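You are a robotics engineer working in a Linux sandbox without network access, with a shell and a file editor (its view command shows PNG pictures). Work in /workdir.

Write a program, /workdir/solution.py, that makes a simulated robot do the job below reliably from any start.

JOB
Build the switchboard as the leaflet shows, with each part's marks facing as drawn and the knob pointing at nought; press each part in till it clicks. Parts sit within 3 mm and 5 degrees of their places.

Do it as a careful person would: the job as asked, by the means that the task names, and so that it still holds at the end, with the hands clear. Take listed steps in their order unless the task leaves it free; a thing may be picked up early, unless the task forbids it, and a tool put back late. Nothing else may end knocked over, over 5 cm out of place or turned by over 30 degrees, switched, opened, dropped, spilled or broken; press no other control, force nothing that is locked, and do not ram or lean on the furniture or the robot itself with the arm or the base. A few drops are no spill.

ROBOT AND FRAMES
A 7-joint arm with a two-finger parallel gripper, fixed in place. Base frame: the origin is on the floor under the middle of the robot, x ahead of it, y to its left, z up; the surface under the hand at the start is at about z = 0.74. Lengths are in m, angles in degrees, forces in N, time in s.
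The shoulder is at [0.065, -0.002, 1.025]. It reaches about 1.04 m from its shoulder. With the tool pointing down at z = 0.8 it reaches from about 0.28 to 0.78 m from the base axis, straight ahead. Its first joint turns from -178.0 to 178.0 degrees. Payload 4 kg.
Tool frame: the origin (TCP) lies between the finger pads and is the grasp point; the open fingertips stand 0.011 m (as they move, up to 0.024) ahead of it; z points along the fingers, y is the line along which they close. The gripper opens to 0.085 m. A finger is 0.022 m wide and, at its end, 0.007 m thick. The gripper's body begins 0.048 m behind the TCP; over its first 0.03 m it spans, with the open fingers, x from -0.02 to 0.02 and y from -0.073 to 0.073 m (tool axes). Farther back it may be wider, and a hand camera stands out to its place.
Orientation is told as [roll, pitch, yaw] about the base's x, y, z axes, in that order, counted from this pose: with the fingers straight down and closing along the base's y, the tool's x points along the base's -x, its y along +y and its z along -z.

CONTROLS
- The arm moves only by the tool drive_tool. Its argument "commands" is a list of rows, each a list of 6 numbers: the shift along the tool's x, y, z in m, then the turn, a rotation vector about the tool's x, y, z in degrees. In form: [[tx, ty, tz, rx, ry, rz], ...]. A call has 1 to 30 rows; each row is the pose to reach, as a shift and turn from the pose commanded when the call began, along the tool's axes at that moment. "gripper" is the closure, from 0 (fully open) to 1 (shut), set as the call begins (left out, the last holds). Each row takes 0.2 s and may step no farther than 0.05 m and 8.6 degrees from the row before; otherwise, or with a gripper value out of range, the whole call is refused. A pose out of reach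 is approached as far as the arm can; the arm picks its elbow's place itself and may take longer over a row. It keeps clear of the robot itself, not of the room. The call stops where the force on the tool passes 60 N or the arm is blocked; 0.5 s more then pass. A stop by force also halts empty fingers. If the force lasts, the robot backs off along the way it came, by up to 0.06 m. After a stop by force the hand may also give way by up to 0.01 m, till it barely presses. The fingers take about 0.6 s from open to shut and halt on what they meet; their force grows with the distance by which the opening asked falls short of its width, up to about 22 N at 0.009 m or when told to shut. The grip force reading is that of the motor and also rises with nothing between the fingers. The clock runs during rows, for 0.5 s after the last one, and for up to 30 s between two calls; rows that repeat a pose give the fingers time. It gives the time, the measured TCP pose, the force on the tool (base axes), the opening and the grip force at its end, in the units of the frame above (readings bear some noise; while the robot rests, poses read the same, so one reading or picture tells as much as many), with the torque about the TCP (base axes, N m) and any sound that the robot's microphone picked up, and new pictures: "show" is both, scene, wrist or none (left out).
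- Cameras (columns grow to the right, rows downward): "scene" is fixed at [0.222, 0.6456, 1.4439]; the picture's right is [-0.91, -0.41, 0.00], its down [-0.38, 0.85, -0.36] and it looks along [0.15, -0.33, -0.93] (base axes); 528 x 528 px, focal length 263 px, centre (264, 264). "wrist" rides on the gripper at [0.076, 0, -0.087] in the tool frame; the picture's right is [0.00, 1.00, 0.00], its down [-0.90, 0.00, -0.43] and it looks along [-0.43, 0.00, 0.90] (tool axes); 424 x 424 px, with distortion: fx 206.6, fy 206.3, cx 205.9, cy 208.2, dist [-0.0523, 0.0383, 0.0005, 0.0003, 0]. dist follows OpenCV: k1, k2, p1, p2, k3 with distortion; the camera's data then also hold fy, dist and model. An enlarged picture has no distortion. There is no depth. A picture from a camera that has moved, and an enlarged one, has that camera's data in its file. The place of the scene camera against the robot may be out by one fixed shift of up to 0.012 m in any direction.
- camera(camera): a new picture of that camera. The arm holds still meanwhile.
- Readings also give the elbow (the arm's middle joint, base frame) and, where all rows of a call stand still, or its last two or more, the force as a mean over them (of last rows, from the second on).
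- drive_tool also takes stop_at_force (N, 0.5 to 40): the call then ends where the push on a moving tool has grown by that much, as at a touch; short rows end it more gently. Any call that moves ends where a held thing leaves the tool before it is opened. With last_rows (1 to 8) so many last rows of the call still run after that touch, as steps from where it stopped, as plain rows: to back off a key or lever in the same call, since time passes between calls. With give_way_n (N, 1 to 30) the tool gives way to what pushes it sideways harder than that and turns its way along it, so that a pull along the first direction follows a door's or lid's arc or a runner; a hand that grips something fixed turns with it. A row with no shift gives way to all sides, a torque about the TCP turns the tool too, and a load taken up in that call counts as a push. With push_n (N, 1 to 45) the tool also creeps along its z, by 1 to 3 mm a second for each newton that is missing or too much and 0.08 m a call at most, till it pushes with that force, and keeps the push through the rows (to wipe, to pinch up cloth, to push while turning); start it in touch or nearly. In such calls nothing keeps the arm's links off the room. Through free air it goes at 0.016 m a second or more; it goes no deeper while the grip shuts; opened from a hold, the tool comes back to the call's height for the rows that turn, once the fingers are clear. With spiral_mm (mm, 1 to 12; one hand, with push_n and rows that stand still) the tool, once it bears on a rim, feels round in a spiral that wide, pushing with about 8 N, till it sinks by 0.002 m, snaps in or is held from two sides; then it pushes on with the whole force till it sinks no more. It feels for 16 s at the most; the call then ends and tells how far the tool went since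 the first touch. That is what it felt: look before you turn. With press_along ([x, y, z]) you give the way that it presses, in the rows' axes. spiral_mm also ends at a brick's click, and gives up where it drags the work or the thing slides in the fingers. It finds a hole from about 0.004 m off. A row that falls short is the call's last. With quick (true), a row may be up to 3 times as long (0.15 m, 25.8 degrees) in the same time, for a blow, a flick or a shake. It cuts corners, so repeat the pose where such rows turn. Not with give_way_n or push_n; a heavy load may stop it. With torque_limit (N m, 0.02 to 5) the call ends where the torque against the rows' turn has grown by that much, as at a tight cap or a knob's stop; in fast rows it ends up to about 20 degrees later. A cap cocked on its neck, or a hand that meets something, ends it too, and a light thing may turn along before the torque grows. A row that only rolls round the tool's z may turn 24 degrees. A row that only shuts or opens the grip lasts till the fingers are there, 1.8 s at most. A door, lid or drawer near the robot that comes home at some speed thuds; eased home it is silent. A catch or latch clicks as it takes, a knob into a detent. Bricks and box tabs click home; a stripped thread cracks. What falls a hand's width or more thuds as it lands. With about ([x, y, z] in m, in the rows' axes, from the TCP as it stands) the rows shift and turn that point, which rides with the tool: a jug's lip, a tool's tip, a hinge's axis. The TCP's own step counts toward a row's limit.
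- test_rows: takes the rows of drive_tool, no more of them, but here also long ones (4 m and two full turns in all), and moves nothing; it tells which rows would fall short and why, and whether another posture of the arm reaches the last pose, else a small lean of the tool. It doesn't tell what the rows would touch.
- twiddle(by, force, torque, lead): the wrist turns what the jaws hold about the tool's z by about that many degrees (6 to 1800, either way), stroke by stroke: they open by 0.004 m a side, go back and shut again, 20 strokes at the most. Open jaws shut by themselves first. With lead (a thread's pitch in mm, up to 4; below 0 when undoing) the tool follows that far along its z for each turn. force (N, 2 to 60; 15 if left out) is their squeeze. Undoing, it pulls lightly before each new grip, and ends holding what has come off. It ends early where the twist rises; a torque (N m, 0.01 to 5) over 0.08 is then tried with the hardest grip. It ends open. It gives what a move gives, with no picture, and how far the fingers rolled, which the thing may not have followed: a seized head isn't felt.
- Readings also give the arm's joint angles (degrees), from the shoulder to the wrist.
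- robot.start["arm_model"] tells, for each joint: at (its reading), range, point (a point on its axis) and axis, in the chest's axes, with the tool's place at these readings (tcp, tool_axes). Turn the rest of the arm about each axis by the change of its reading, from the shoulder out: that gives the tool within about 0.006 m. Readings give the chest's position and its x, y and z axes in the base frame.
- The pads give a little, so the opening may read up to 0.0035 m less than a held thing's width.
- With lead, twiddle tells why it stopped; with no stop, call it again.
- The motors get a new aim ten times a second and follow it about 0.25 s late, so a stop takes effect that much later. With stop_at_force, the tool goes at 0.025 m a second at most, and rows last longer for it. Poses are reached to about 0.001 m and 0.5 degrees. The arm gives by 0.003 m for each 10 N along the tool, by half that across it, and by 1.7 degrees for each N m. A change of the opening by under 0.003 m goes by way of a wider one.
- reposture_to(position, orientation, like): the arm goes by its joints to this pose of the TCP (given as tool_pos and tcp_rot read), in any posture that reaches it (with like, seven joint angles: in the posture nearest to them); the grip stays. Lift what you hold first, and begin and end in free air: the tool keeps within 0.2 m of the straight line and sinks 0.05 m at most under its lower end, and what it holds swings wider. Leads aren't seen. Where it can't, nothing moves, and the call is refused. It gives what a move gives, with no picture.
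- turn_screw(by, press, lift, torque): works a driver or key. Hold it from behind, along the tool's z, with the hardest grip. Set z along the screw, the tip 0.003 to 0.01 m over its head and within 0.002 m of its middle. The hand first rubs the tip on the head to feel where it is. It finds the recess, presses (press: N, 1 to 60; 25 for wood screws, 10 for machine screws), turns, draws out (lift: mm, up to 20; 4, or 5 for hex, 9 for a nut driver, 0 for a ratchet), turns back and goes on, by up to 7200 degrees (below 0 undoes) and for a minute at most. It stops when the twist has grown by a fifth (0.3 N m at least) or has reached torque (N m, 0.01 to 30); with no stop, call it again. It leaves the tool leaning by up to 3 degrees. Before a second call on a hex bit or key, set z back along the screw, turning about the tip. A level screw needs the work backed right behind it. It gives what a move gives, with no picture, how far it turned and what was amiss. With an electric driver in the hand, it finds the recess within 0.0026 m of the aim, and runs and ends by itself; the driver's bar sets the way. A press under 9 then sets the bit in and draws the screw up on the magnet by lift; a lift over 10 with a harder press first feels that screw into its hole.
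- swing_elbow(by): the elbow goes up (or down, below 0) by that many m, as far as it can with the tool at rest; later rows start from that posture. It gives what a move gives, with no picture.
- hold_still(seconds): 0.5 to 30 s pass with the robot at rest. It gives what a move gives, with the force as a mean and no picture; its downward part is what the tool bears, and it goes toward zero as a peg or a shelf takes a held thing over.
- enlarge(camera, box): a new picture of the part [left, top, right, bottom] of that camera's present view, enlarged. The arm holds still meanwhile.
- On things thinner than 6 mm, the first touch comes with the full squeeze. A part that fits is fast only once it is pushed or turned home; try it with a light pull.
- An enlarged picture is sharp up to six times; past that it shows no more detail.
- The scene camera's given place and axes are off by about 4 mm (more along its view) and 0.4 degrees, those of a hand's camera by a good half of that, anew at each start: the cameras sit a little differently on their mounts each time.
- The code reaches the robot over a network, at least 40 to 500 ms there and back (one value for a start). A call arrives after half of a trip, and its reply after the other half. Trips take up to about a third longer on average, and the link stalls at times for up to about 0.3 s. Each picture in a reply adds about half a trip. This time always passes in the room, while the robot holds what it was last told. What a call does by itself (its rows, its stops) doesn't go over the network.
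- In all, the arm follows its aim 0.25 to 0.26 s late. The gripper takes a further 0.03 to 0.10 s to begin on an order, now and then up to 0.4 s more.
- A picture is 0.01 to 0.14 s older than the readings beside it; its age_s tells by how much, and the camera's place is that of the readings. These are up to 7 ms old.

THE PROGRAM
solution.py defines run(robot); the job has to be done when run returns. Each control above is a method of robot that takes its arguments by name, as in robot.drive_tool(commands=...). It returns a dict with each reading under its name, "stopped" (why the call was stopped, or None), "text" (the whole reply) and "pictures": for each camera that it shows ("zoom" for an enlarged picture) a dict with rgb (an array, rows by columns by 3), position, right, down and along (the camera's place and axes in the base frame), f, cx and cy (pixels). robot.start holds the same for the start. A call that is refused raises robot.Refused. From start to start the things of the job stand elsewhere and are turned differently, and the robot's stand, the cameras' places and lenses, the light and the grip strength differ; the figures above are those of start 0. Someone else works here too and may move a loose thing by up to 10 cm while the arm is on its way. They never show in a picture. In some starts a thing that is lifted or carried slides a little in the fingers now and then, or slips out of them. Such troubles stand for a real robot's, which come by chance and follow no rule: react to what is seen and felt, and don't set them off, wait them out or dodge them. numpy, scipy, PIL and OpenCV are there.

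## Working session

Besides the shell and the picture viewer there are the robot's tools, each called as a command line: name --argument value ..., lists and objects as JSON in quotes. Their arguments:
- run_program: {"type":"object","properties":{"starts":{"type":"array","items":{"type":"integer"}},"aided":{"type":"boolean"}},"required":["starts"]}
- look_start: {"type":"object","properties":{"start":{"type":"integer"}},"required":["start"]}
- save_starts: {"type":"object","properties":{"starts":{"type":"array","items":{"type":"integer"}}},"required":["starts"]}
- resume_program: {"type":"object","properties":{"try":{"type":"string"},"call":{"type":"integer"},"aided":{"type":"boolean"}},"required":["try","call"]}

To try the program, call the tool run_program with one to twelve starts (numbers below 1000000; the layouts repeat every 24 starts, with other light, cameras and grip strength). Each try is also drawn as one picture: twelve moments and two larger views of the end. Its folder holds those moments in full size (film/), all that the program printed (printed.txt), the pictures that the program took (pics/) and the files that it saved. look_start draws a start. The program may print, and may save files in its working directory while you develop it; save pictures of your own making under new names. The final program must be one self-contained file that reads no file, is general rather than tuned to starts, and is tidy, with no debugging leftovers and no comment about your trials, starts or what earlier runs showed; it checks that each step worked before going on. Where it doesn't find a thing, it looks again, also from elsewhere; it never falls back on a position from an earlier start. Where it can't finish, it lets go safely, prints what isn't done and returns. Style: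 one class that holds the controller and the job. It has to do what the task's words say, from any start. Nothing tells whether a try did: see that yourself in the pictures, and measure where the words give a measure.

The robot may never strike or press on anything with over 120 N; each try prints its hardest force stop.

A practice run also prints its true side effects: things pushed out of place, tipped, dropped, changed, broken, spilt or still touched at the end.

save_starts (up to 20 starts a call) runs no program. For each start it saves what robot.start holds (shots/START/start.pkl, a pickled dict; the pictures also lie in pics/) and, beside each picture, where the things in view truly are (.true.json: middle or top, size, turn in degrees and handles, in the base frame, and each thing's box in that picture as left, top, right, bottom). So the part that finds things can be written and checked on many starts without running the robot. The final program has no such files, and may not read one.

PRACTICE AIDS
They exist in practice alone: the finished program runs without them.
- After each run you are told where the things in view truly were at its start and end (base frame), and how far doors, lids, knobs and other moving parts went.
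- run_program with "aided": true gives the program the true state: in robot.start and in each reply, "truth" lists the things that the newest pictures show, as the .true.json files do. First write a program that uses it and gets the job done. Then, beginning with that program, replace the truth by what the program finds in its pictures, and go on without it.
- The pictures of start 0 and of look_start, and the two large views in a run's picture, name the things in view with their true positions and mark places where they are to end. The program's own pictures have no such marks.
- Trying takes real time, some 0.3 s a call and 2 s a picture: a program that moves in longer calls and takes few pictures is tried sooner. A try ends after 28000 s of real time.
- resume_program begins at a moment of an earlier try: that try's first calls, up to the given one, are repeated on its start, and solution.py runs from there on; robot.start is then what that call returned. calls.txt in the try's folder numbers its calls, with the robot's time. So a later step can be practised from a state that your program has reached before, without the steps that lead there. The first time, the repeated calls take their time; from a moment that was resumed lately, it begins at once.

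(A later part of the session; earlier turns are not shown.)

```bash
cd /workdir && wc -l src/*.py && python3 dev/ls.py runs/023_*
```

```text
   91 src/0_head.py
  183 src/1_class.py
  172 src/2_arm.py
  154 src/3_cam.py
   73 src/4_fit.py
  130 src/5_find.py
  124 src/6_plan.py
  199 src/7_job.py
 1126 total
== runs/023_start38
box [644.7 0.6 739.7 -0.0 -0.0 -90.0
  weak [('green ', 0.52)] 19
 stage [  0.76   7.19   1.5  -11.91] blue terminal 0 0.014
   blue terminal 185 | hand [0.0 0.3 -2.6 0.0 -0.0 0.0] 0.942
   blue terminal 185 | touch [-0.5 -0.5 2.7 -0.1 -0.1 -0.2] ['snap']
   blue terminal 185 | touch [-0.5 -0.5 2.7 -0.1 -0.1 -0.2] ['snap']
   blue terminal 185 | DOUBT green terminal 0.515
 stage [  0.73 -14.02  -1.94  -7.76] green terminal 0 0.048
 stage [  0.72 -17.44  -1.2   -3.82] frame 0 0.0285
 stage [  0.79 -22.68  -7.71 -18.45] bell push 0 0.0446
   bell push 698 | hand [0.0 0.5 -3.6 0.0 0.0 -0.1] 0.97
   bell push 698 | touch [-0.2 -0.4 3.5 -0.0 0.3 0.1] ['snap']
   bell push 698 | touch [-0.2 -0.4 3.5 -0.0 0.3 0.1] ['snap']
 stage [  0.7  -49.76   0.     0.  ] cover 0 0.032
   cover 874 0.922 | DONE
  picks 19 spirals 2
== runs/023_start39
box [645.2 -50.4 740.1 -0.0 -0.0 -90.2
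  weak [('socket', 0.61)] 19
   green terminal 156 | touch [-0.2 0.1 1.4 0.0 0.0 -0.2] ['snap']
   green terminal 156 | touch [-0.2 0.1 1.4 0.0 0.0 -0.2] ['snap']
   socket 240 0.97 | DOUBT socket 0.614
   rocker 338 1 | MISS stopped in row 5: the held thing left the tool; the commanded pose is now the measured one -0.000 0.001 -0.002 0.000 0.100 -0.089 joints allow a turn about the tool'
   rocker 338 1 | LOST rocker 358 [-145.1 -119.4 86.8 0.1 0.1 -16.2] ['snap']
   rocker 365 1 | MISS stopped in row 3: the held thing left the tool; the commanded pose is now the measured one 0.123 -0.140 -0.000 -0.047 -0.013 15.040 joints allow a turn about the too
   rocker 365 1 | LOST rocker 381 [-135.4 -102.1 84.8 0.1 0.1 -14.9] ['snap', 'thud']
   rocker 439 1 | hand [0.0 -0.0 -3.4 -0.0 0.0 -0.3] 0.924
   rocker 439 1 | touch [0.1 -0.2 3.0 0.0 -0.1 0.2] ['snap']
   rocker 439 1 | touch [0.1 -0.2 3.0 0.0 -0.1 0.2] ['snap']
   indicator 569 0.823 | HIGHER
   fuse carrier 624 | hand [0.0 -0.0 -5.0 0.0 0.0 -0.1] 1
   fuse carrier 624 | touch [-0.0 -0.1 4.7 -0.4 0.1 -0.1] ['snap']
 stage [  0.77 -50.67 -15.47 -12.68] cover 0 0.032
   cover 710 0.778 | DONE
  picks 21 spirals 3
== runs/023_start40
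box [645.1 -50.4 739.8 0.0 0.0 -89.6
  weak [('socket', 0.61), ('blue t', 0.56), ('frame', 0.57), ('fuse c', 0.52)] 19
    | DOUBT blue terminal 0.56
   blue terminal 142 | hand [0.0 -0.2 -2.6 0.0 0.0 0.4] 0.903
   blue terminal 142 | touch [0.3 0.4 2.2 -0.1 -0.3 0.0] ['snap']
   blue terminal 142 | touch [0.3 0.4 2.2 -0.1 -0.3 0.0] ['snap']
   green terminal 165 | DOUBT frame 0.567
 stage [  0.72 -12.91  -0.89  -3.9 ] frame 0 0.0285
   regulator 264 1 | hand [-0.0 0.4 -4.3 -0.0 0.0 0.2] 0.966
   regulator 264 1 | touch [-0.2 -0.3 3.4 0.1 0.1 0.2] ['snap']
   regulator 264 1 | touch [-0.2 -0.3 3.4 0.1 0.1 0.2] ['snap']
   socket 293 0.892 | MISS stopped in row 5: the held thing left the tool; the commanded pose is now the measured one -0.000 -0.001 -0.001 -0.200 0.100 0.117 joints allow a turn about the tool
   socket 293 0.892 | LOST socket 311 [299.0 -145.5 85.5 0.2 -0.0 -68.9] ['snap']
   rocker 485 1 | MISS stopped in row 10: the held thing left the tool; the commanded pose is now the measured one 0.101 0.035 0.000 0.201 -0.098 1.285 joints allow a turn about the tool's
   rocker 485 1 | LOST rocker 503 [-71.9 -2.8 84.9 -0.2 0.0 -1.1] ['snap']
   rocker 485 1 | SURVEY rocker
   usb 599 1 | MISS stopped in row 12: the held thing left the tool; the commanded pose is now the measured one 0.033 0.038 -0.001 0.034 -0.214 -18.615 joints allow a turn about the too
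   usb 599 1 | LOST usb 619 [46.0 -76.6 85.8 -0.1 0.1 18.7] ['snap']
   usb 626 1 | hand [0.0 0.2 -4.0 0.0 -0.0 0.4] 1
   usb 626 1 | touch [-0.1 -0.2 3.9 -0.1 0.1 0.1] ['snap']
   usb 626 1 | touch [-0.1 -0.2 3.9 -0.1 0.1 0.1] ['snap']
 stage [  0.79  46.22  17.33 -16.61] indicator 0 0.0446
    stage [ -9.04   0.79  | down [0.1 -0.5 4.1 -0.2 -0.3 0.1]
   fuse module 770 | DOUBT fuse carrier 0.5
 stage [ 0.69 -9.6   0.    0.  ] fuse carrier 20 0.014
 stage [ 0.67 46.78  0.    0.  ] cover 0 0.032
   cover 923 0.778 | DONE
  picks 22 spirals 2
== runs/023_start41
box [645.2 -50.2 740.1 0.0 0.0 -89.9
  weak [] 19
 stage [ 0.73 24.25  3.29 -7.29] blue terminal 0 0.048
 stage [  0.76 -18.74  -3.86 -11.36] frame 0 0.0285
   regulator 280 1 | pre [-0.0 0.0 0.0 0.0 0.0 -0.0] 0
 stage [ 0.73 -8.31 -1.16 -7.92] regulator 0 0.0444
   fuse module 654 | SURVEY fuse carrier
 stage [  0.49 -12.02  -0.83  -3.91] fuse carrier 0 0.014
 stage [  0.75  27.24   5.49 -10.67] cover 0 0.032
    stage [-20.99   0.75  | DOUBT cover 0.648
   cover 852 0.635 | DONE
  picks 20 spirals 0
== runs/023_start42
box [597.9 385.5 740.1 0.0 0.0 -44.9
  weak [('blue t', 0.64)] 19
    | DOUBT blue terminal 0.642
   blue terminal 156 | hand [-0.0 -1.9 2.5 -0.0 -0.0 0.2] 0.631
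 stage [  0.72 -27.7   -1.86  -3.54] frame 0 0.0285
 stage [  0.75 -16.44  -3.4  -11.51] socket 0 0.0444
  picks 9 spirals 0
== runs/023_start43
box [645.0 -100.1 739.4 0.0 0.0 -89.8
  weak [] 19
 stage [  0.77 -20.12  -5.5  -15.02] blue terminal 0 0.048
 stage [  0.77 -12.06  -3.34 -15.65] frame 0 0.0285
   socket 297 0.922 | DOUBT socket 0.612
 stage [  0.78 -43.23 -16.44 -17.49] fuse module 0 0.0446
 stage [  0.77  20.42   5.58 -15.  ] cover 0 0.032
    stage [-25.25   0.77  | DOUBT cover 0.571
   cover 766 0.583 | DONE
  picks 19 spirals 3
== runs/023_start44
box [597.2 385.5 739.9 0.0 0.0 -44.5
  weak [('knob', 0.55), ('blue t', 0.49)] 19
    | DOUBT blue terminal 0.487
 stage [  0.77  -5.81  -1.21 -11.94] frame 0 0.0285
   socket 331 0.97 | DOUBT socket 0.612
   rocker 402 0.709 | touch [0.2 0.5 2.1 0.0 1.3 -0.1] ['snap']
   rocker 432 0.872 | MISS stopped in row 12: the held thing left the tool; the commanded pose is now the measured one 0.070 -0.020 -0.001 0.127 -0.197 24.188 joints allow a turn about the too
   rocker 432 0.872 | LOST rocker 454 [-83.6 16.4 85.8 -0.0 -0.1 -24.2] ['snap']
  picks 10 spirals 1
== runs/023_start45
box [644.8 -50.2 739.8 0.0 0.0 -89.7
  weak [('rocker', 0.43)] 20
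   green terminal 182 | hover failed
 stage [ 0.74  2.14  0.3  -7.99] frame 0 0.0285
 stage [  0.76   9.09   1.89 -11.85] fuse module 0 0.022
 stage [  0.77  17.2    4.73 -15.28] cover 0 0.032
   cover 823 0.696 | DONE
  picks 20 spirals 3
== runs/023_start49
box [645.0 -50.0 740.2 0.0 0.0 -89.8
  weak [('blue t', 0.61), ('knob', 0.58)] 19
    | DOUBT blue terminal 0.609
   socket 239 1 | hand [0.0 0.2 -5.4 0.0 0.0 0.3] 1
   socket 239 1 | touch [0.1 0.3 4.6 -0.0 0.2 0.2] ['snap']
   socket 239 1 | touch [0.1 0.3 4.6 -0.0 0.2 0.2] ['snap']
 stage [  0.79   9.19   3.19 -19.74] socket 0 0.0446
   socket 299 1 | MISS stopped in row 11: the held thing left the tool; the commanded pose is now the measured one -0.198 -0.075 0.001 -0.015 0.152 -78.911 joints allow a turn about the to
   socket 299 1 | LOST socket 315 [-132.9 37.4 84.7 -0.0 0.0 79.2] ['snap']
 stage [ 0.63 71.85  3.8  -1.25] socket 0 0.0444
    stage [ 8.72  0.63  0 | down [-0.4 0.4 4.0 0.2 0.1 -0.2]
   socket 356 1 | MISS stopped in row 13: the held thing left the tool; the commanded pose is now the measured one -0.108 -0.050 0.000 0.157 -0.030 -34.311 joints allow a turn about the to
   socket 356 1 | LOST socket 372 [-44.2 12.8 84.3 0.1 0.3 34.7] ['snap']
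   socket 356 1 | SURVEY socket
   socket 356 1 | SURVEY socket
   socket 356 1 | SURVEY socket
  picks 7 spirals 0
== runs/023_start50
box [645.3 -50.2 739.7 0.0 0.0 -89.9
  weak [('knob', 0.5)] 19
 stage [  0.82 -25.46 -10.32 -21.67] green terminal 0 0.048
   green terminal 190 | pre [0.0 0.0 0.0 0.0 0.0 0.0] 0
 stage [  0.79 -18.17  -4.99 -15.2 ] fuse carrier 0 0.014
 stage [ 0.69 34.92  0.    0.  ] cover 0 0.032
   cover 703 0.77 | DONE
  picks 20 spirals 2
== runs/023_start54
box [644.9 -100.5 739.8 0.0 0.0 -89.6
  weak [('rocker', 0.64), ('knob', 0.62)] 19
   rocker 394 1 | DOUBT rocker 0.64
 stage [  0.75  22.81   4.65 -11.06] cover 0 0.032
    stage [-24.91   0.75  | DOUBT cover 0.562
   cover 684 0.617 | DONE
  picks 19 spirals 5
== runs/023_start56
    | MISS None -0.114 0.046 0.061 -0.212 -0.301 -109.812 out of reach, approached as far as the arm can: row 14 (row 14: joint 6, 7 at its end (1 is at the shoulder); short by
box [645.1 0.2 740.3 0.0 0.0 -89.6
  weak [('socket', 0.63), ('fuse c', 0.64)] 19
 stage [  0.75 -13.12  -2.72 -11.69] frame 0 0.0285
    stage [ 10.94   0.75  | pre [1.7 0.3 0.0 0.0 0.0 0.0] 0.587
    stage [ 10.94   0.75  | down [-0.1 -1.0 4.7 0.4 -0.2 0.0]
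 stage [  0.76 -25.55  -5.18 -10.83] regulator 0 0.0444
   socket 357 0.776 | MISS stopped in row 5: the held thing left the tool; the commanded pose is now the measured one -0.000 -0.000 0.000 0.100 0.100 0.084 joints allow a turn about the tool's
   socket 357 0.776 | LOST socket 382 [-428.5 -197.5 84.9 -0.1 0.1 40.9] ['snap']
   socket 391 1 | DOUBT socket 0.627
   rocker 526 0.946 | MISS stopped in row 12: the held thing left the tool; the commanded pose is now the measured one -0.001 -0.001 0.000 0.000 -0.200 0.175 joints allow a turn about the tool
   rocker 526 0.946 | LOST rocker 561 [55.5 38.0 84.9 0.0 0.2 -0.2] ['snap']
   rocker 571 0.895 | BACK
   rocker 654 0.98 | hand [0.0 0.5 2.1 0.0 0.0 0.2] 0.769
   rocker 654 0.98 | MISS None -0.007 0.006 0.009 -1.198 0.705 -0.518 joints allow a turn about the tool's z of: [120.0, -280.0] [9.0, 54.8, 31.1, 60.8, -25.5, 71.7, -69.9]
   rocker 654 0.98 | BACK
   rocker 754 0.98 | MISS stopped in row 27: the held thing left the tool; the commanded pose is now the measured one -0.031 -0.001 0.000 0.061 -0.216 -21.591 joints allow a turn about the to
   rocker 754 0.98 | LOST rocker 779 [8.7 29.3 85.0 0.0 0.2 33.3] []
   rocker 787 1 | MISS None -0.004 -0.000 0.005 1.110 -1.794 0.592 joints allow a turn about the tool's z of: [290.0, -100.0] [-9.7, 54.2, -12.4, 57.4, 12.7, 70.6, 87.7]
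   rocker 787 1 | BACK
   rocker 887 1 | MISS stopped in row 5: the held thing left the tool; the commanded pose is now the measured one 0.000 0.000 0.004 -0.100 0.100 0.062 joints allow a turn about the tool's 
   rocker 887 1 | LOST rocker 905 [-231.3 -18.9 81.1 0.1 0.1 -8.1] []
   rocker 887 1 | SURVEY rocker
   rocker 887 1 | DOUBT rocker 0.463
   rocker 887 1 | SURVEY rocker
   rocker 887 1 | SURVEY rocker
  picks 15 spirals 10
```

```bash
cd /workdir && cat src/0_head.py src/1_class.py src/2_arm.py
```

```text
"""Builds the switchboard of the leaflet: terminals, grid frame, modules, carrier, knob, cover.

Poses are 4x4 matrices in the base frame.  A part's own frame has its origin in the middle of
its foot, z up and y toward the edge that the leaflet draws at the top.
"""
from types import SimpleNamespace

import cv2
import numpy as np
from scipy.ndimage import map_coordinates
from scipy.optimize import least_squares
from scipy.spatial.transform import Rotation

MM = 0.001
TOOL_DOWN = np.diag([-1.0, 1.0, -1.0, 1.0])


def shift(x=0.0, y=0.0, z=0.0):
    pose = np.eye(4)
    pose[:3, 3] = x, y, z
    return pose


def turn(x=0.0, y=0.0, z=0.0):
    """The turn by a rotation vector in degrees."""
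    pose = np.eye(4)
    pose[:3, :3] = cv2.Rodrigues(np.radians([x, y, z]))[0]
    return pose


def as_row(pose):
    """A pose as its shift and its rotation vector in degrees."""
    return np.r_[pose[:3, 3], Rotation.from_matrix(pose[:3, :3]).as_rotvec(degrees=True)]


def from_row(row):
    return shift(*row[:3]) @ turn(*row[3:])


def inverse(pose):
    return np.linalg.inv(pose)


def apply(pose, points):
    return np.asarray(points, float) @ pose[:3, :3].T + pose[:3, 3]


def yaw_of(pose):
    return np.degrees(np.arctan2(pose[1, 0], pose[0, 0]))


def wrap(angle, period=360.0):
    return (angle + period / 2) % period - period / 2


def rect(half_x, half_y, z, x=0.0, y=0.0):
    """The corners of a level rectangle, anticlockwise; sizes are given in mm."""
    return MM * np.array([[x + half_x, y + half_y, z], [x - half_x, y + half_y, z],
                          [x - half_x, y - half_y, z], [x + half_x, y - half_y, z]])


def disc(radius, z, x=0.0, y=0.0):
    angle = np.arange(24) * np.pi / 12
    return MM * np.c_[x + radius * np.cos(angle), y + radius * np.sin(angle), np.full(24, z)]


def spread(outline, count):
    """Points spaced evenly round an outline, and the number of the side that each is on."""
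    closed = np.vstack([outline, outline[:1]])
    run = np.r_[0, np.cumsum(np.linalg.norm(np.diff(closed, axis=0), axis=1))]
    at = (np.arange(count) + 0.5) / count * run[-1]
    return np.transpose([np.interp(at, run, axis) for axis in closed.T]), np.searchsorted(run, at) - 1


def patch(colours, *outlines, count=12, need=1.0):
    """Points of a part, of which a share is needed to show one of these colours."""
    points = np.vstack([spread(outline, count // len(outlines))[0] for outline in outlines])
    return colours, points.astype(np.float32), need


def edge(outline, channel, depth=0.0, hole=False, count=48):
    """An outline, with walls that deep (mm), where the channel falls from the part outward."""
    points, side = spread(outline, count)
    along = (np.roll(outline, -1, axis=0) - outline)[side]
    along /= np.linalg.norm(along, axis=1, keepdims=True)
    keep = np.linalg.norm(points[:, None] - outline, axis=2).min(axis=1) > (len(outline) == 4) * MM
    outward = np.cross(along, [0, 0, -1 if hole else 1])
    return SimpleNamespace(points=points[keep], along=along[keep], outward=outward[keep],
                           channel=np.array(channel), depth=depth * MM)


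# Colour labels, as bits; SPOT (a dark print on a bright face) and TINGE (faintly blue) come on
# top of the others.  Then the mixes of red, green and blue in which edges are sought.
TABLE, WHITE, DARK, RED, ORANGE, YELLOW, GREEN, BLUE, BEIGE, SPOT, TINGE = (1 << i for i in range(11))
ANY = SPOT - 1
TABLE_TINT = np.array([1.12, 1.0, 0.85])
BRIGHT, DIM = (0.33, 0.34, 0.33), (-0.33, -0.34, -0.33)
WARM, COLD = (1.0, 0.0, -1.0), (-1.0, 0.0, 1.0)
GREENISH, REDDISH, BLUISH = (-1.5, 1.5, 0.0), (0.0, -0.5, -0.5), (-1.0, 0.0, 0.0)
STEEL = (-2.2, 0.0, 2.2)


def kind(size, symmetry, patches, edges, crisp=1.0):
    """A kind of part: its size in mm, the turn that leaves it alike, how it looks and the share of
    its edges that can be made out from afar."""
    return SimpleNamespace(size=MM * np.array(size), symmetry=symmetry, patches=patches, edges=edges, crisp=crisp)


def module(width, top, symmetry, face, marks):
    half = width / 2
    return kind((width, 44.6, top), symmetry,
                [patch(WHITE, rect(half - 1.3, 21, 35), count=20, need=0.8),
                 patch(ANY - WHITE, rect(half + 6, 28.5, 35), count=20, need=0.7), *face],
                [edge(rect(half, 22.4, 35), BRIGHT, 8.2, count=64), *marks])


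def terminal(colour, channel):
    return kind((48, 14, 16), 180,
                [patch(YELLOW | ORANGE, rect(20, 3.6, 16), count=20, need=0.6),
                 patch(colour, rect(23, 6, 10), count=24, need=0.4),
                 patch(ANY & ~(YELLOW | ORANGE | colour), rect(30, 13, 6), count=20, need=0.7)],
                [edge(rect(24, 7, 11), channel, 8), edge(rect(21.9, 4.85, 16.2), WARM, 5),
                 *(edge(disc(2.8, 16.6, 8.8 * screw), COLD, count=8) for screw in range(-2, 3))], 0.7)


def plate(half_x, half_y, top, rim, window, wall):
    """The edges of a plate with a rim that deep and two windows with walls that deep."""
    return [edge(rect(half_x, half_y, top), STEEL, rim, count=96),
            *(edge(rect(*window, top, 0, y), STEEL, wall, hole=True) for y in (-37.5, 37.5))]


SOCKET_PINS = ((3.9, 0, 11.4), (2.7, -9.5, -9), (2.7, 9.5, -9))
KINDS = {
    "blue terminal": terminal(BLUE | TINGE, COLD),
    "green terminal": terminal(GREEN, GREENISH),
    "regulator": module(
        44.4, 44, 360,
        [patch(SPOT, rect(1.8, 1, 35, -16, 17.5)), patch(WHITE, disc(12, 35)),
         patch(WHITE, *(disc(1, 35, x, y) for x, y in ((16, 17.5), (-17.5, -16), (17.5, 16), (16, -17.5))))],
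        [edge(rect(3.5, 2.5, 35.6, -15.5, 17.4), DIM, count=24)]),
    "socket": module(
        44.4, 35, 360,
        [*(patch(SPOT, disc(1.2, 35, x, y), count=6) for _, x, y in SOCKET_PINS),
         patch(WHITE, *(disc(1.5, 35, x, -y) for _, x, y in SOCKET_PINS))],
        [edge(disc(radius, 35.5, x, y), DIM, count=12) for radius, x, y in SOCKET_PINS]),
    "rocker": module(
        22, 39, 360, [patch(SPOT, rect(4, 0.8, 36.5, 0, 14.4)), patch(WHITE, rect(2, 11, 37, 0, -5))],
        [edge(rect(6, 2, 36.4, 0, 14.1), DIM, count=32)]),
    "usb": module(
        22, 35, 360, [patch(BLUE, rect(6, 1.8, 35, 0, -14.5)), patch(SPOT | BLUE, rect(2, 6, 35, 0, 4.5))],
        [edge(rect(8, 3.5, 35.6, 0, -14.5), BLUISH, count=24),
         edge(rect(3.5, 7.5, 35.5, 0, 4.5), DIM, count=24)]),
    "bell push": module(
        22, 40, 180,
        [patch(YELLOW | ORANGE, disc(6, 40)), patch(WHITE, rect(6, 2, 35, 0, 17), rect(6, 2, 35, 0, -17))],
        [edge(disc(8.35, 39.4), WARM, 4.1, count=32)]),
    "indicator": module(
        22, 38, 180, [patch(RED, rect(6.5, 16, 37.5), count=20)],
        [edge(rect(8.45, 17.95, 37.1), REDDISH, 2.5)]),
    "fuse module": module(
        22, 35, 180,
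        [patch(SPOT, rect(2.5, 11, 35), count=20, need=0.8),
         patch(WHITE, rect(6, 1.5, 35, 0, 17.5), rect(6, 1.5, 35, 0, -17.5))],
        [edge(rect(4.9, 13, 35.2), DIM, count=32)]),
    "fuse carrier": kind(
        (14, 30, 24), 180,
        [patch(ORANGE, rect(5.5, 13.5, 23), count=20), patch(ANY - ORANGE, rect(11, 19, 20), count=20, need=0.8)],
        [edge(rect(6.9, 14.7, 24.6), WARM, 9.8)]),
    "knob": kind(
        (30, 30, 16), 360,
        [patch(DARK, disc(13, 16), count=20, need=0.9), patch(DARK, rect(6, 3, 16, 0, -5)),
         patch(WHITE, rect(0.3, 3.5, 16, 0, 8.5), count=8), patch(ANY - DARK, disc(21, 8), count=20, need=0.6)],
        [edge(disc(14.55, 15.5), DIM, 16.3), edge(rect(1, 5, 17.2, 0, 8.5), BRIGHT, count=32)]),
    "frame": kind(
        (236, 152, 10), 360,
        [patch(DARK, rect(111, 70, 10), count=32), patch(DARK, rect(85, 10, 10), count=16),
         patch(ANY - DARK, rect(78, 10, 10, 0, 37.5), rect(78, 10, 10, 0, -37.5), count=32, need=0.7),
         patch(ANY - DARK, rect(127, 85, 10), count=32), patch(RED, rect(3, 1.5, 10, 0, 65), count=8)],
        plate(118.2, 76.2, 9.6, 4, (89.3, 20.2), 9.6), 0.8),
    "cover": kind(
        (246, 163, 17), 180,
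        [patch(DARK, rect(115, 74, 7), count=32), patch(DARK, rect(82, 11, 7), count=16, need=0.6),
         patch(ANY - DARK, rect(80, 13, 7, 0, 37.5), rect(80, 13, 7, 0, -37.5), count=32),
         patch(ANY - DARK, rect(132, 90, 7), count=32), patch(DARK, rect(3, 1.5, 10, 0, 65), count=8),
         patch(DARK, rect(3, 1.5, 10, 0, -65), count=8)],
        [*plate(122.7, 81.4, 7, 1.5, (90.6, 23.1), 1.2), edge(rect(59.5, 5.8, 17), BRIGHT)]),
    "box": kind(
        (236, 152, 45), 360,
        [patch(WHITE | BEIGE, rect(116, 74, 45), count=32, need=0.6),
         patch(WHITE | BEIGE, rect(90, 30, 4), count=16, need=0.7),
         patch(TABLE, rect(128, 86, 40), count=32, need=0.7),
         patch(GREEN | SPOT | DARK, rect(26, 9, 7, -50), count=20, need=0.4),
         patch(BLUE | SPOT | DARK, rect(26, 9, 7, 50), count=20, need=0.4)],
        [edge(rect(118, 76, 44.8), BRIGHT, np.inf, count=96),
         *(edge(rect(27.4, 10.35, 7.7, x), BLUISH, 3.7) for x in (-50, 50))]),
}


def grip(width, low, top, x=0.0, y=0.0, across=0.0, tilt=None):
    """A way to pinch a part at (x, y), from its low to its top height (mm), along its y turned by
    "across".  With a tilt it serves to press the part in, leaning by that much at the most."""
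    return SimpleNamespace(width=width * MM, low=low * MM, top=top * MM, tilt=tilt,
                           place=shift(x * MM, y * MM) @ turn(z=across))


def end_bar_grips(width, middle, thick):
    return [grip(width, 1.2, thick, x, y, 90) for x in (-middle, middle) for y in (-37.5, 37.5)]


GRIPS = {name: [grip(44.6, 28, 35, tilt=16), grip(part.size[0] / MM, 22, 35, across=90), grip(44.6, 22, 35)]
         for name, part in KINDS.items()}
GRIPS["blue terminal"] = GRIPS["green terminal"] = [
    grip(14, 5.8, 10, tilt=8), grip(48, 5.8, 10, across=90, tilt=4),
    grip(14, 1.5, 10), grip(48, 1.5, 10, across=90)]
GRIPS["fuse carrier"] = [grip(30, 16, 24, tilt=16), grip(30, 12, 24), grip(14, 12, 24, across=90)]
GRIPS["knob"] = [*(grip(30, 6, 16, across=angle, tilt=16) for angle in range(0, 180, 30)),
                 *(grip(30, 2, 16, across=angle) for angle in range(0, 180, 30))]
GRIPS["frame"] = [grip(42, 1.2, 10, tilt=24), *end_bar_grips(28.5, 103.75, 10)]
GRIPS["cover"] = [*(grip(12, 11, 17, x, tilt=12) for x in (0, -20, 20)), grip(12, 8, 17),
                  *end_bar_grips(32, 107, 7)]

# The leaflet's steps: each part with the place of its foot on the board and the height from which
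# it is lowered there (mm).  The board's x runs from the green seat to the blue one.
SLOT, UPPER, LOWER, SEATED = 22.5, 37.5, -37.5, 23.6
STEPS = [
    ("blue terminal", (50, 0, 4), 14), ("green terminal", (-50, 0, 4), 14),
    ("frame", (0, 0, 39), 54),
    *((name, (slot * SLOT, row, SEATED), 68) for name, slot, row in (
        ("regulator", 1, UPPER), ("socket", -3, UPPER), ("socket", 3, LOWER),
        ("rocker", -1.5, UPPER), ("rocker", -0.5, UPPER), ("rocker", 2.5, UPPER), ("rocker", 3.5, UPPER),
        ("rocker", 1.5, LOWER), ("usb", 0.5, LOWER), ("usb", -0.5, LOWER),
        ("bell push", -1.5, LOWER), ("indicator", -2.5, LOWER), ("fuse module", -3.5, LOWER))),
    ("fuse carrier", (-3.5 * SLOT, LOWER, SEATED + 21), 68), ("knob", (SLOT, UPPER, SEATED + 35), 76),
    ("cover", (0, 0, 49), 82)]

# The gripper's reach ahead of the TCP by its opening, its closure by its opening, and a finger as
# blocks: from and to (behind its tip), half its width and its thickness.
TIP = (MM * np.array([21, 34, 47, 60, 85]), MM * np.array([24, 23, 21.4, 19, 11]))
CLOSURE = (MM * np.array([0, 21.4, 34.4, 47.3, 60.4, 85.3]), (1, 0.75, 0.6, 0.45, 0.3, 0))
FINGER = MM * np.array([[0, 18, 11, 7.5], [18, 38, 11, 15], [38, 62, 20, 30]])

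# Skews (degrees) and offsets (mm) for grips on parts that stand awkwardly.
AWKWARD = ((0, 0), (0, 8), (0, -8), (20, 0), (-20, 0), (35, 0), (-35, 0), (35, 8), (-35, 8), (35, -8), (-35, -8))

ELBOW = (18, 141)
JOINT_ROOM = np.array([170, 120, 120, 145, 150, 112, 165])
SIGHT = np.radians(8)

# Heights over the table: of the fingertips on their way and before a grasp, and of a carried part.
TRAVEL, POISED, CARRIED = 0.125, 0.052, 0.085

# Where the camera looks, on the board's axes, to see all of the table.
SURVEY = ((-0.14, -0.24), (-0.42, -0.24), (-0.48, 0), (-0.42, 0.22), (-0.22, 0), (-0.14, 0.2),
          (0.14, 0.2), (0.22, 0), (0.42, 0.22), (0.48, 0), (0.42, -0.24), (0.14, -0.24))


class Stuck(Exception):
    """The job cannot go on."""


class Switchboard:
    def __init__(self, robot):
        self.robot = robot
        self.sounds = []
        self.read(robot.start)
        self.aim = self.tool
        self.load_arm_model(robot.start)
        self.mount = inverse(self.tool) @ self.camera_pose(robot.start["pictures"]["wrist"])
        self.mount_error = np.eye(4)
        self.table_colour = None
        self.table = 0.74
        self.board = None
        self.loose = []
        self.fitted = []
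    # ------------------------------------------------------------------ arm

    def read(self, reply):
        self.reply = reply
        self.tool = shift(*reply["tool_pos"])
        self.tool[:3, :3] = Rotation.from_euler("xyz", reply["tcp_rot"], degrees=True).as_matrix()
        self.tool = self.tool @ TOOL_DOWN
        self.width = reply["grip_width"]
        self.force = np.array(reply["contact_force"])
        self.sounds += [sound for sound in ("snap", "pop", "thud") if sound in str(reply.get("heard"))]
        return reply

    def load_arm_model(self, start):
        model = start["arm_model"]
        chest = shift(*start["chest position"])
        chest[:3, :3] = np.transpose(start["chest axes"])
        axes = np.array(model["axis"]) @ chest[:3, :3].T
        tool = shift(*model["tcp"])
        tool[:3, :3] = Rotation.from_matrix(np.transpose(model["tool_axes"])).as_matrix()
        self.arm = SimpleNamespace(
            at=np.radians(model["at"]), points=apply(chest, model["point"]), tool=chest @ tool,
            axes=axes / np.linalg.norm(axes, axis=1, keepdims=True))
        self.hub = self.arm.points[0, :2]

    def forward(self, joints):
        """The tool's pose and the Jacobian at these joint angles (radians)."""
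        pose, points, axes = np.eye(4), [], []
        for point, axis, angle in zip(self.arm.points, self.arm.axes, joints - self.arm.at):
            points.append(apply(pose, point))
            axes.append(pose[:3, :3] @ axis)
            link = turn(*np.degrees(axis * angle))
            link[:3, 3] = point - link[:3, :3] @ point
            pose = pose @ link
        pose = pose @ self.arm.tool
        return pose, np.vstack([np.cross(axes, pose[:3, 3] - points).T, np.transpose(axes)])

    def posture(self, pose):
        """Elbow-up joint angles (degrees) that reach the pose with room to spare, or None."""
        bearing, _, _, twist, _, _ = self.polar(pose)
        joints = np.radians([bearing, 50, 0, 70, 0, 60, twist])
        weight = np.array([1, 1, 1, 0.3, 0.3, 0.3])
        for _ in range(25):
            now, jacobian = self.forward(joints)
            error = weight * np.r_[pose[:3, 3] - now[:3, 3],
                                   cv2.Rodrigues(pose[:3, :3] @ now[:3, :3].T)[0].ravel()]
            if np.linalg.norm(error) < 0.5 * MM:
                joints = np.degrees(joints)
                fits = ELBOW[0] < joints[3] < ELBOW[1] and np.all(abs(joints) < JOINT_ROOM)
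                return joints if fits else None
            jacobian = weight[:, None] * jacobian
            jacobian[:, 2] *= 0.2
            step = jacobian.T @ np.linalg.solve(jacobian @ jacobian.T + 1e-4 * np.eye(6), error)
            step[2] *= 0.2
            joints = joints + step * min(1.0, 0.4 / abs(step).max())
            joints[3] = max(joints[3], 0.1)
        return None

    def polar(self, pose):
        """A tool pose as bearing, radius, height, twist and lean (sideways, inward).

        At a twist of 0 the hand camera is on the far side and the last joint in mid range.
        """
        x, y = pose[:2, 3] - self.hub
        bearing = np.degrees(np.arctan2(y, x))
        local = turn(z=-bearing) @ pose
        axis = np.cross([0, 0, -1], local[:3, 2])
        lean = np.degrees(axis / np.sinc(np.arccos(np.clip(-local[2, 2], -1, 1)) / np.pi))
        twist = yaw_of(turn(*-lean) @ local)
        return np.array([bearing, np.hypot(x, y), pose[2, 3], twist, lean[0], lean[1]])

    def from_polar(self, bearing, radius, height, twist, sideways, inward):
        return (shift(*self.hub) @ turn(z=bearing) @ shift(radius, 0, height)
                @ turn(sideways, inward) @ turn(z=twist + 180) @ TOOL_DOWN)

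    def drive(self, poses, **options):
        """Runs through tool poses; ends early, with the reply, where a call is stopped."""
        for first in range(0, len(poses), 30):
            chunk = poses[first:first + 30]
            rows = [as_row(inverse(self.aim) @ pose).tolist() for pose in chunk]
            reply = self.read(self.robot.drive_tool(commands=rows, **options))
            self.aim = chunk[-1]
            miss = as_row(inverse(self.aim) @ self.tool)
            if reply["stopped"] or np.linalg.norm(miss[:3]) > 8 * MM or np.linalg.norm(miss[3:]) > 2:
                if not options: log("  MISS", reply["stopped"], " ".join("%.3f" % v for v in miss), " | ".join(l for l in reply["text"].split("\n") if ":" not in l[:16])[:300], reply["joint angles"])
                self.aim = self.tool
                break
        return reply

    @staticmethod
    def leg(start, goal, step=0.04):
        """Poses along the straight line between two tool poses."""
        row = as_row(inverse(start) @ goal)
        count = int(max(np.linalg.norm(row[:3]) / step, np.linalg.norm(row[3:]) / 7.5)) + 1
        return [start @ from_row(row * (i + 1) / count) for i in range(count)]

    def move(self, goal, step=0.04, **options):
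        return self.drive(self.leg(self.aim, goal, step), **options)

    def swing(self, start, goal, hold):
        """Tool poses that carry a part level round the robot, or None."""
        ends = []
        for pose in (start, goal):
            x, y = pose[:2, 3] - self.hub
            bearing = np.degrees(np.arctan2(y, x))
            ends.append([bearing, np.hypot(x, y), pose[2, 3], yaw_of(pose) - bearing])
        first, change = np.array(ends[0]), np.diff(ends, axis=0)[0]
        twist = self.polar(goal @ hold)[3] - self.polar(start @ hold)[3]
        change[3] = twist + wrap(change[3] - twist)
        leans = [as_row(turn(z=-yaw_of(pose)) @ pose)[3:] for pose in (start, goal)]

        def at(share, inward):
            bearing, radius, height, yaw = first + change * share
            return (shift(*self.hub) @ turn(z=bearing) @ shift(radius - inward, 0, height)
                    @ turn(z=yaw) @ turn(*leans[0] + (leans[1] - leans[0]) * share) @ hold)

        return self.pace(at)

    def arc(self, goal):
        """Tool poses that lead the empty hand round the robot to a pose, or None."""
        first = self.polar(self.aim)
        change = self.polar(goal) - first
        return self.pace(lambda share, inward: self.from_polar(*first + change * share - inward * np.eye(6)[1]))

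    def pace(self, at):
        """Spaces poses along a path, easing in and out; the path bows inward till it is in reach."""
        for bow in (0, 0.04, 0.08, 0.13, 0.18):
            def bowed(share):
                return at(share, bow * np.sin(np.pi * share))

            if all(self.posture(bowed(share)) is not None for share in np.arange(1, 9) / 8):
                for count in range(2, 200, 2):
                    shares = np.arange(count + 1) / count
                    poses = [bowed(share - 0.7 * np.sin(2 * np.pi * share) / (2 * np.pi)) for share in shares]
                    steps = np.array([as_row(inverse(a) @ b) for a, b in zip(poses, poses[1:])])
                    if np.linalg.norm(steps.reshape(-1, 2, 3) / [[0.045], [8.2]], axis=2).max() < 1:
                        return poses[1:]
        return None

    def reposture(self, pose, like=None):
        """Goes by the joints to a pose; this also pins down what the arm is aiming at."""
        like = self.posture(pose) if like is None else like
        if like is None:
            raise Stuck("a pose is out of reach")
        angles = Rotation.from_matrix((pose @ TOOL_DOWN)[:3, :3]).as_euler("xyz", degrees=True)
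        try:
            self.read(self.robot.reposture_to(position=pose[:3, 3].tolist(), orientation=angles.tolist(),
                                              like=[float(angle) for angle in like]))
            self.aim = self.tool if self.reply["stopped"] else pose
            if self.reply["stopped"]: log("  STOP", self.reply["stopped"])
        except self.robot.Refused as refusal:
            log("  REFUSED", refusal)
            self.move(pose, 0.02)

    def settle(self, pose):
        """Goes exactly to a pose close by, keeping the posture."""
        self.reposture(pose, self.reply["joint angles"])

    def rise(self, height=TRAVEL):
        """Lifts the fingertips straight up to a height over the table."""
        lift = self.table + height - apply(self.aim, [0, 0, TIP[1][0]])[2]
        if lift > 0.01:
            self.move(shift(z=lift) @ self.aim, 0.025)

    def travel(self, pose):
        self.rise()
        path = self.arc(pose)
        if path is not None:
            self.drive(path)
        self.reposture(pose)

    def open_to(self, width):
        self.drive([self.aim], gripper=float(np.interp(width, *CLOSURE)))
```

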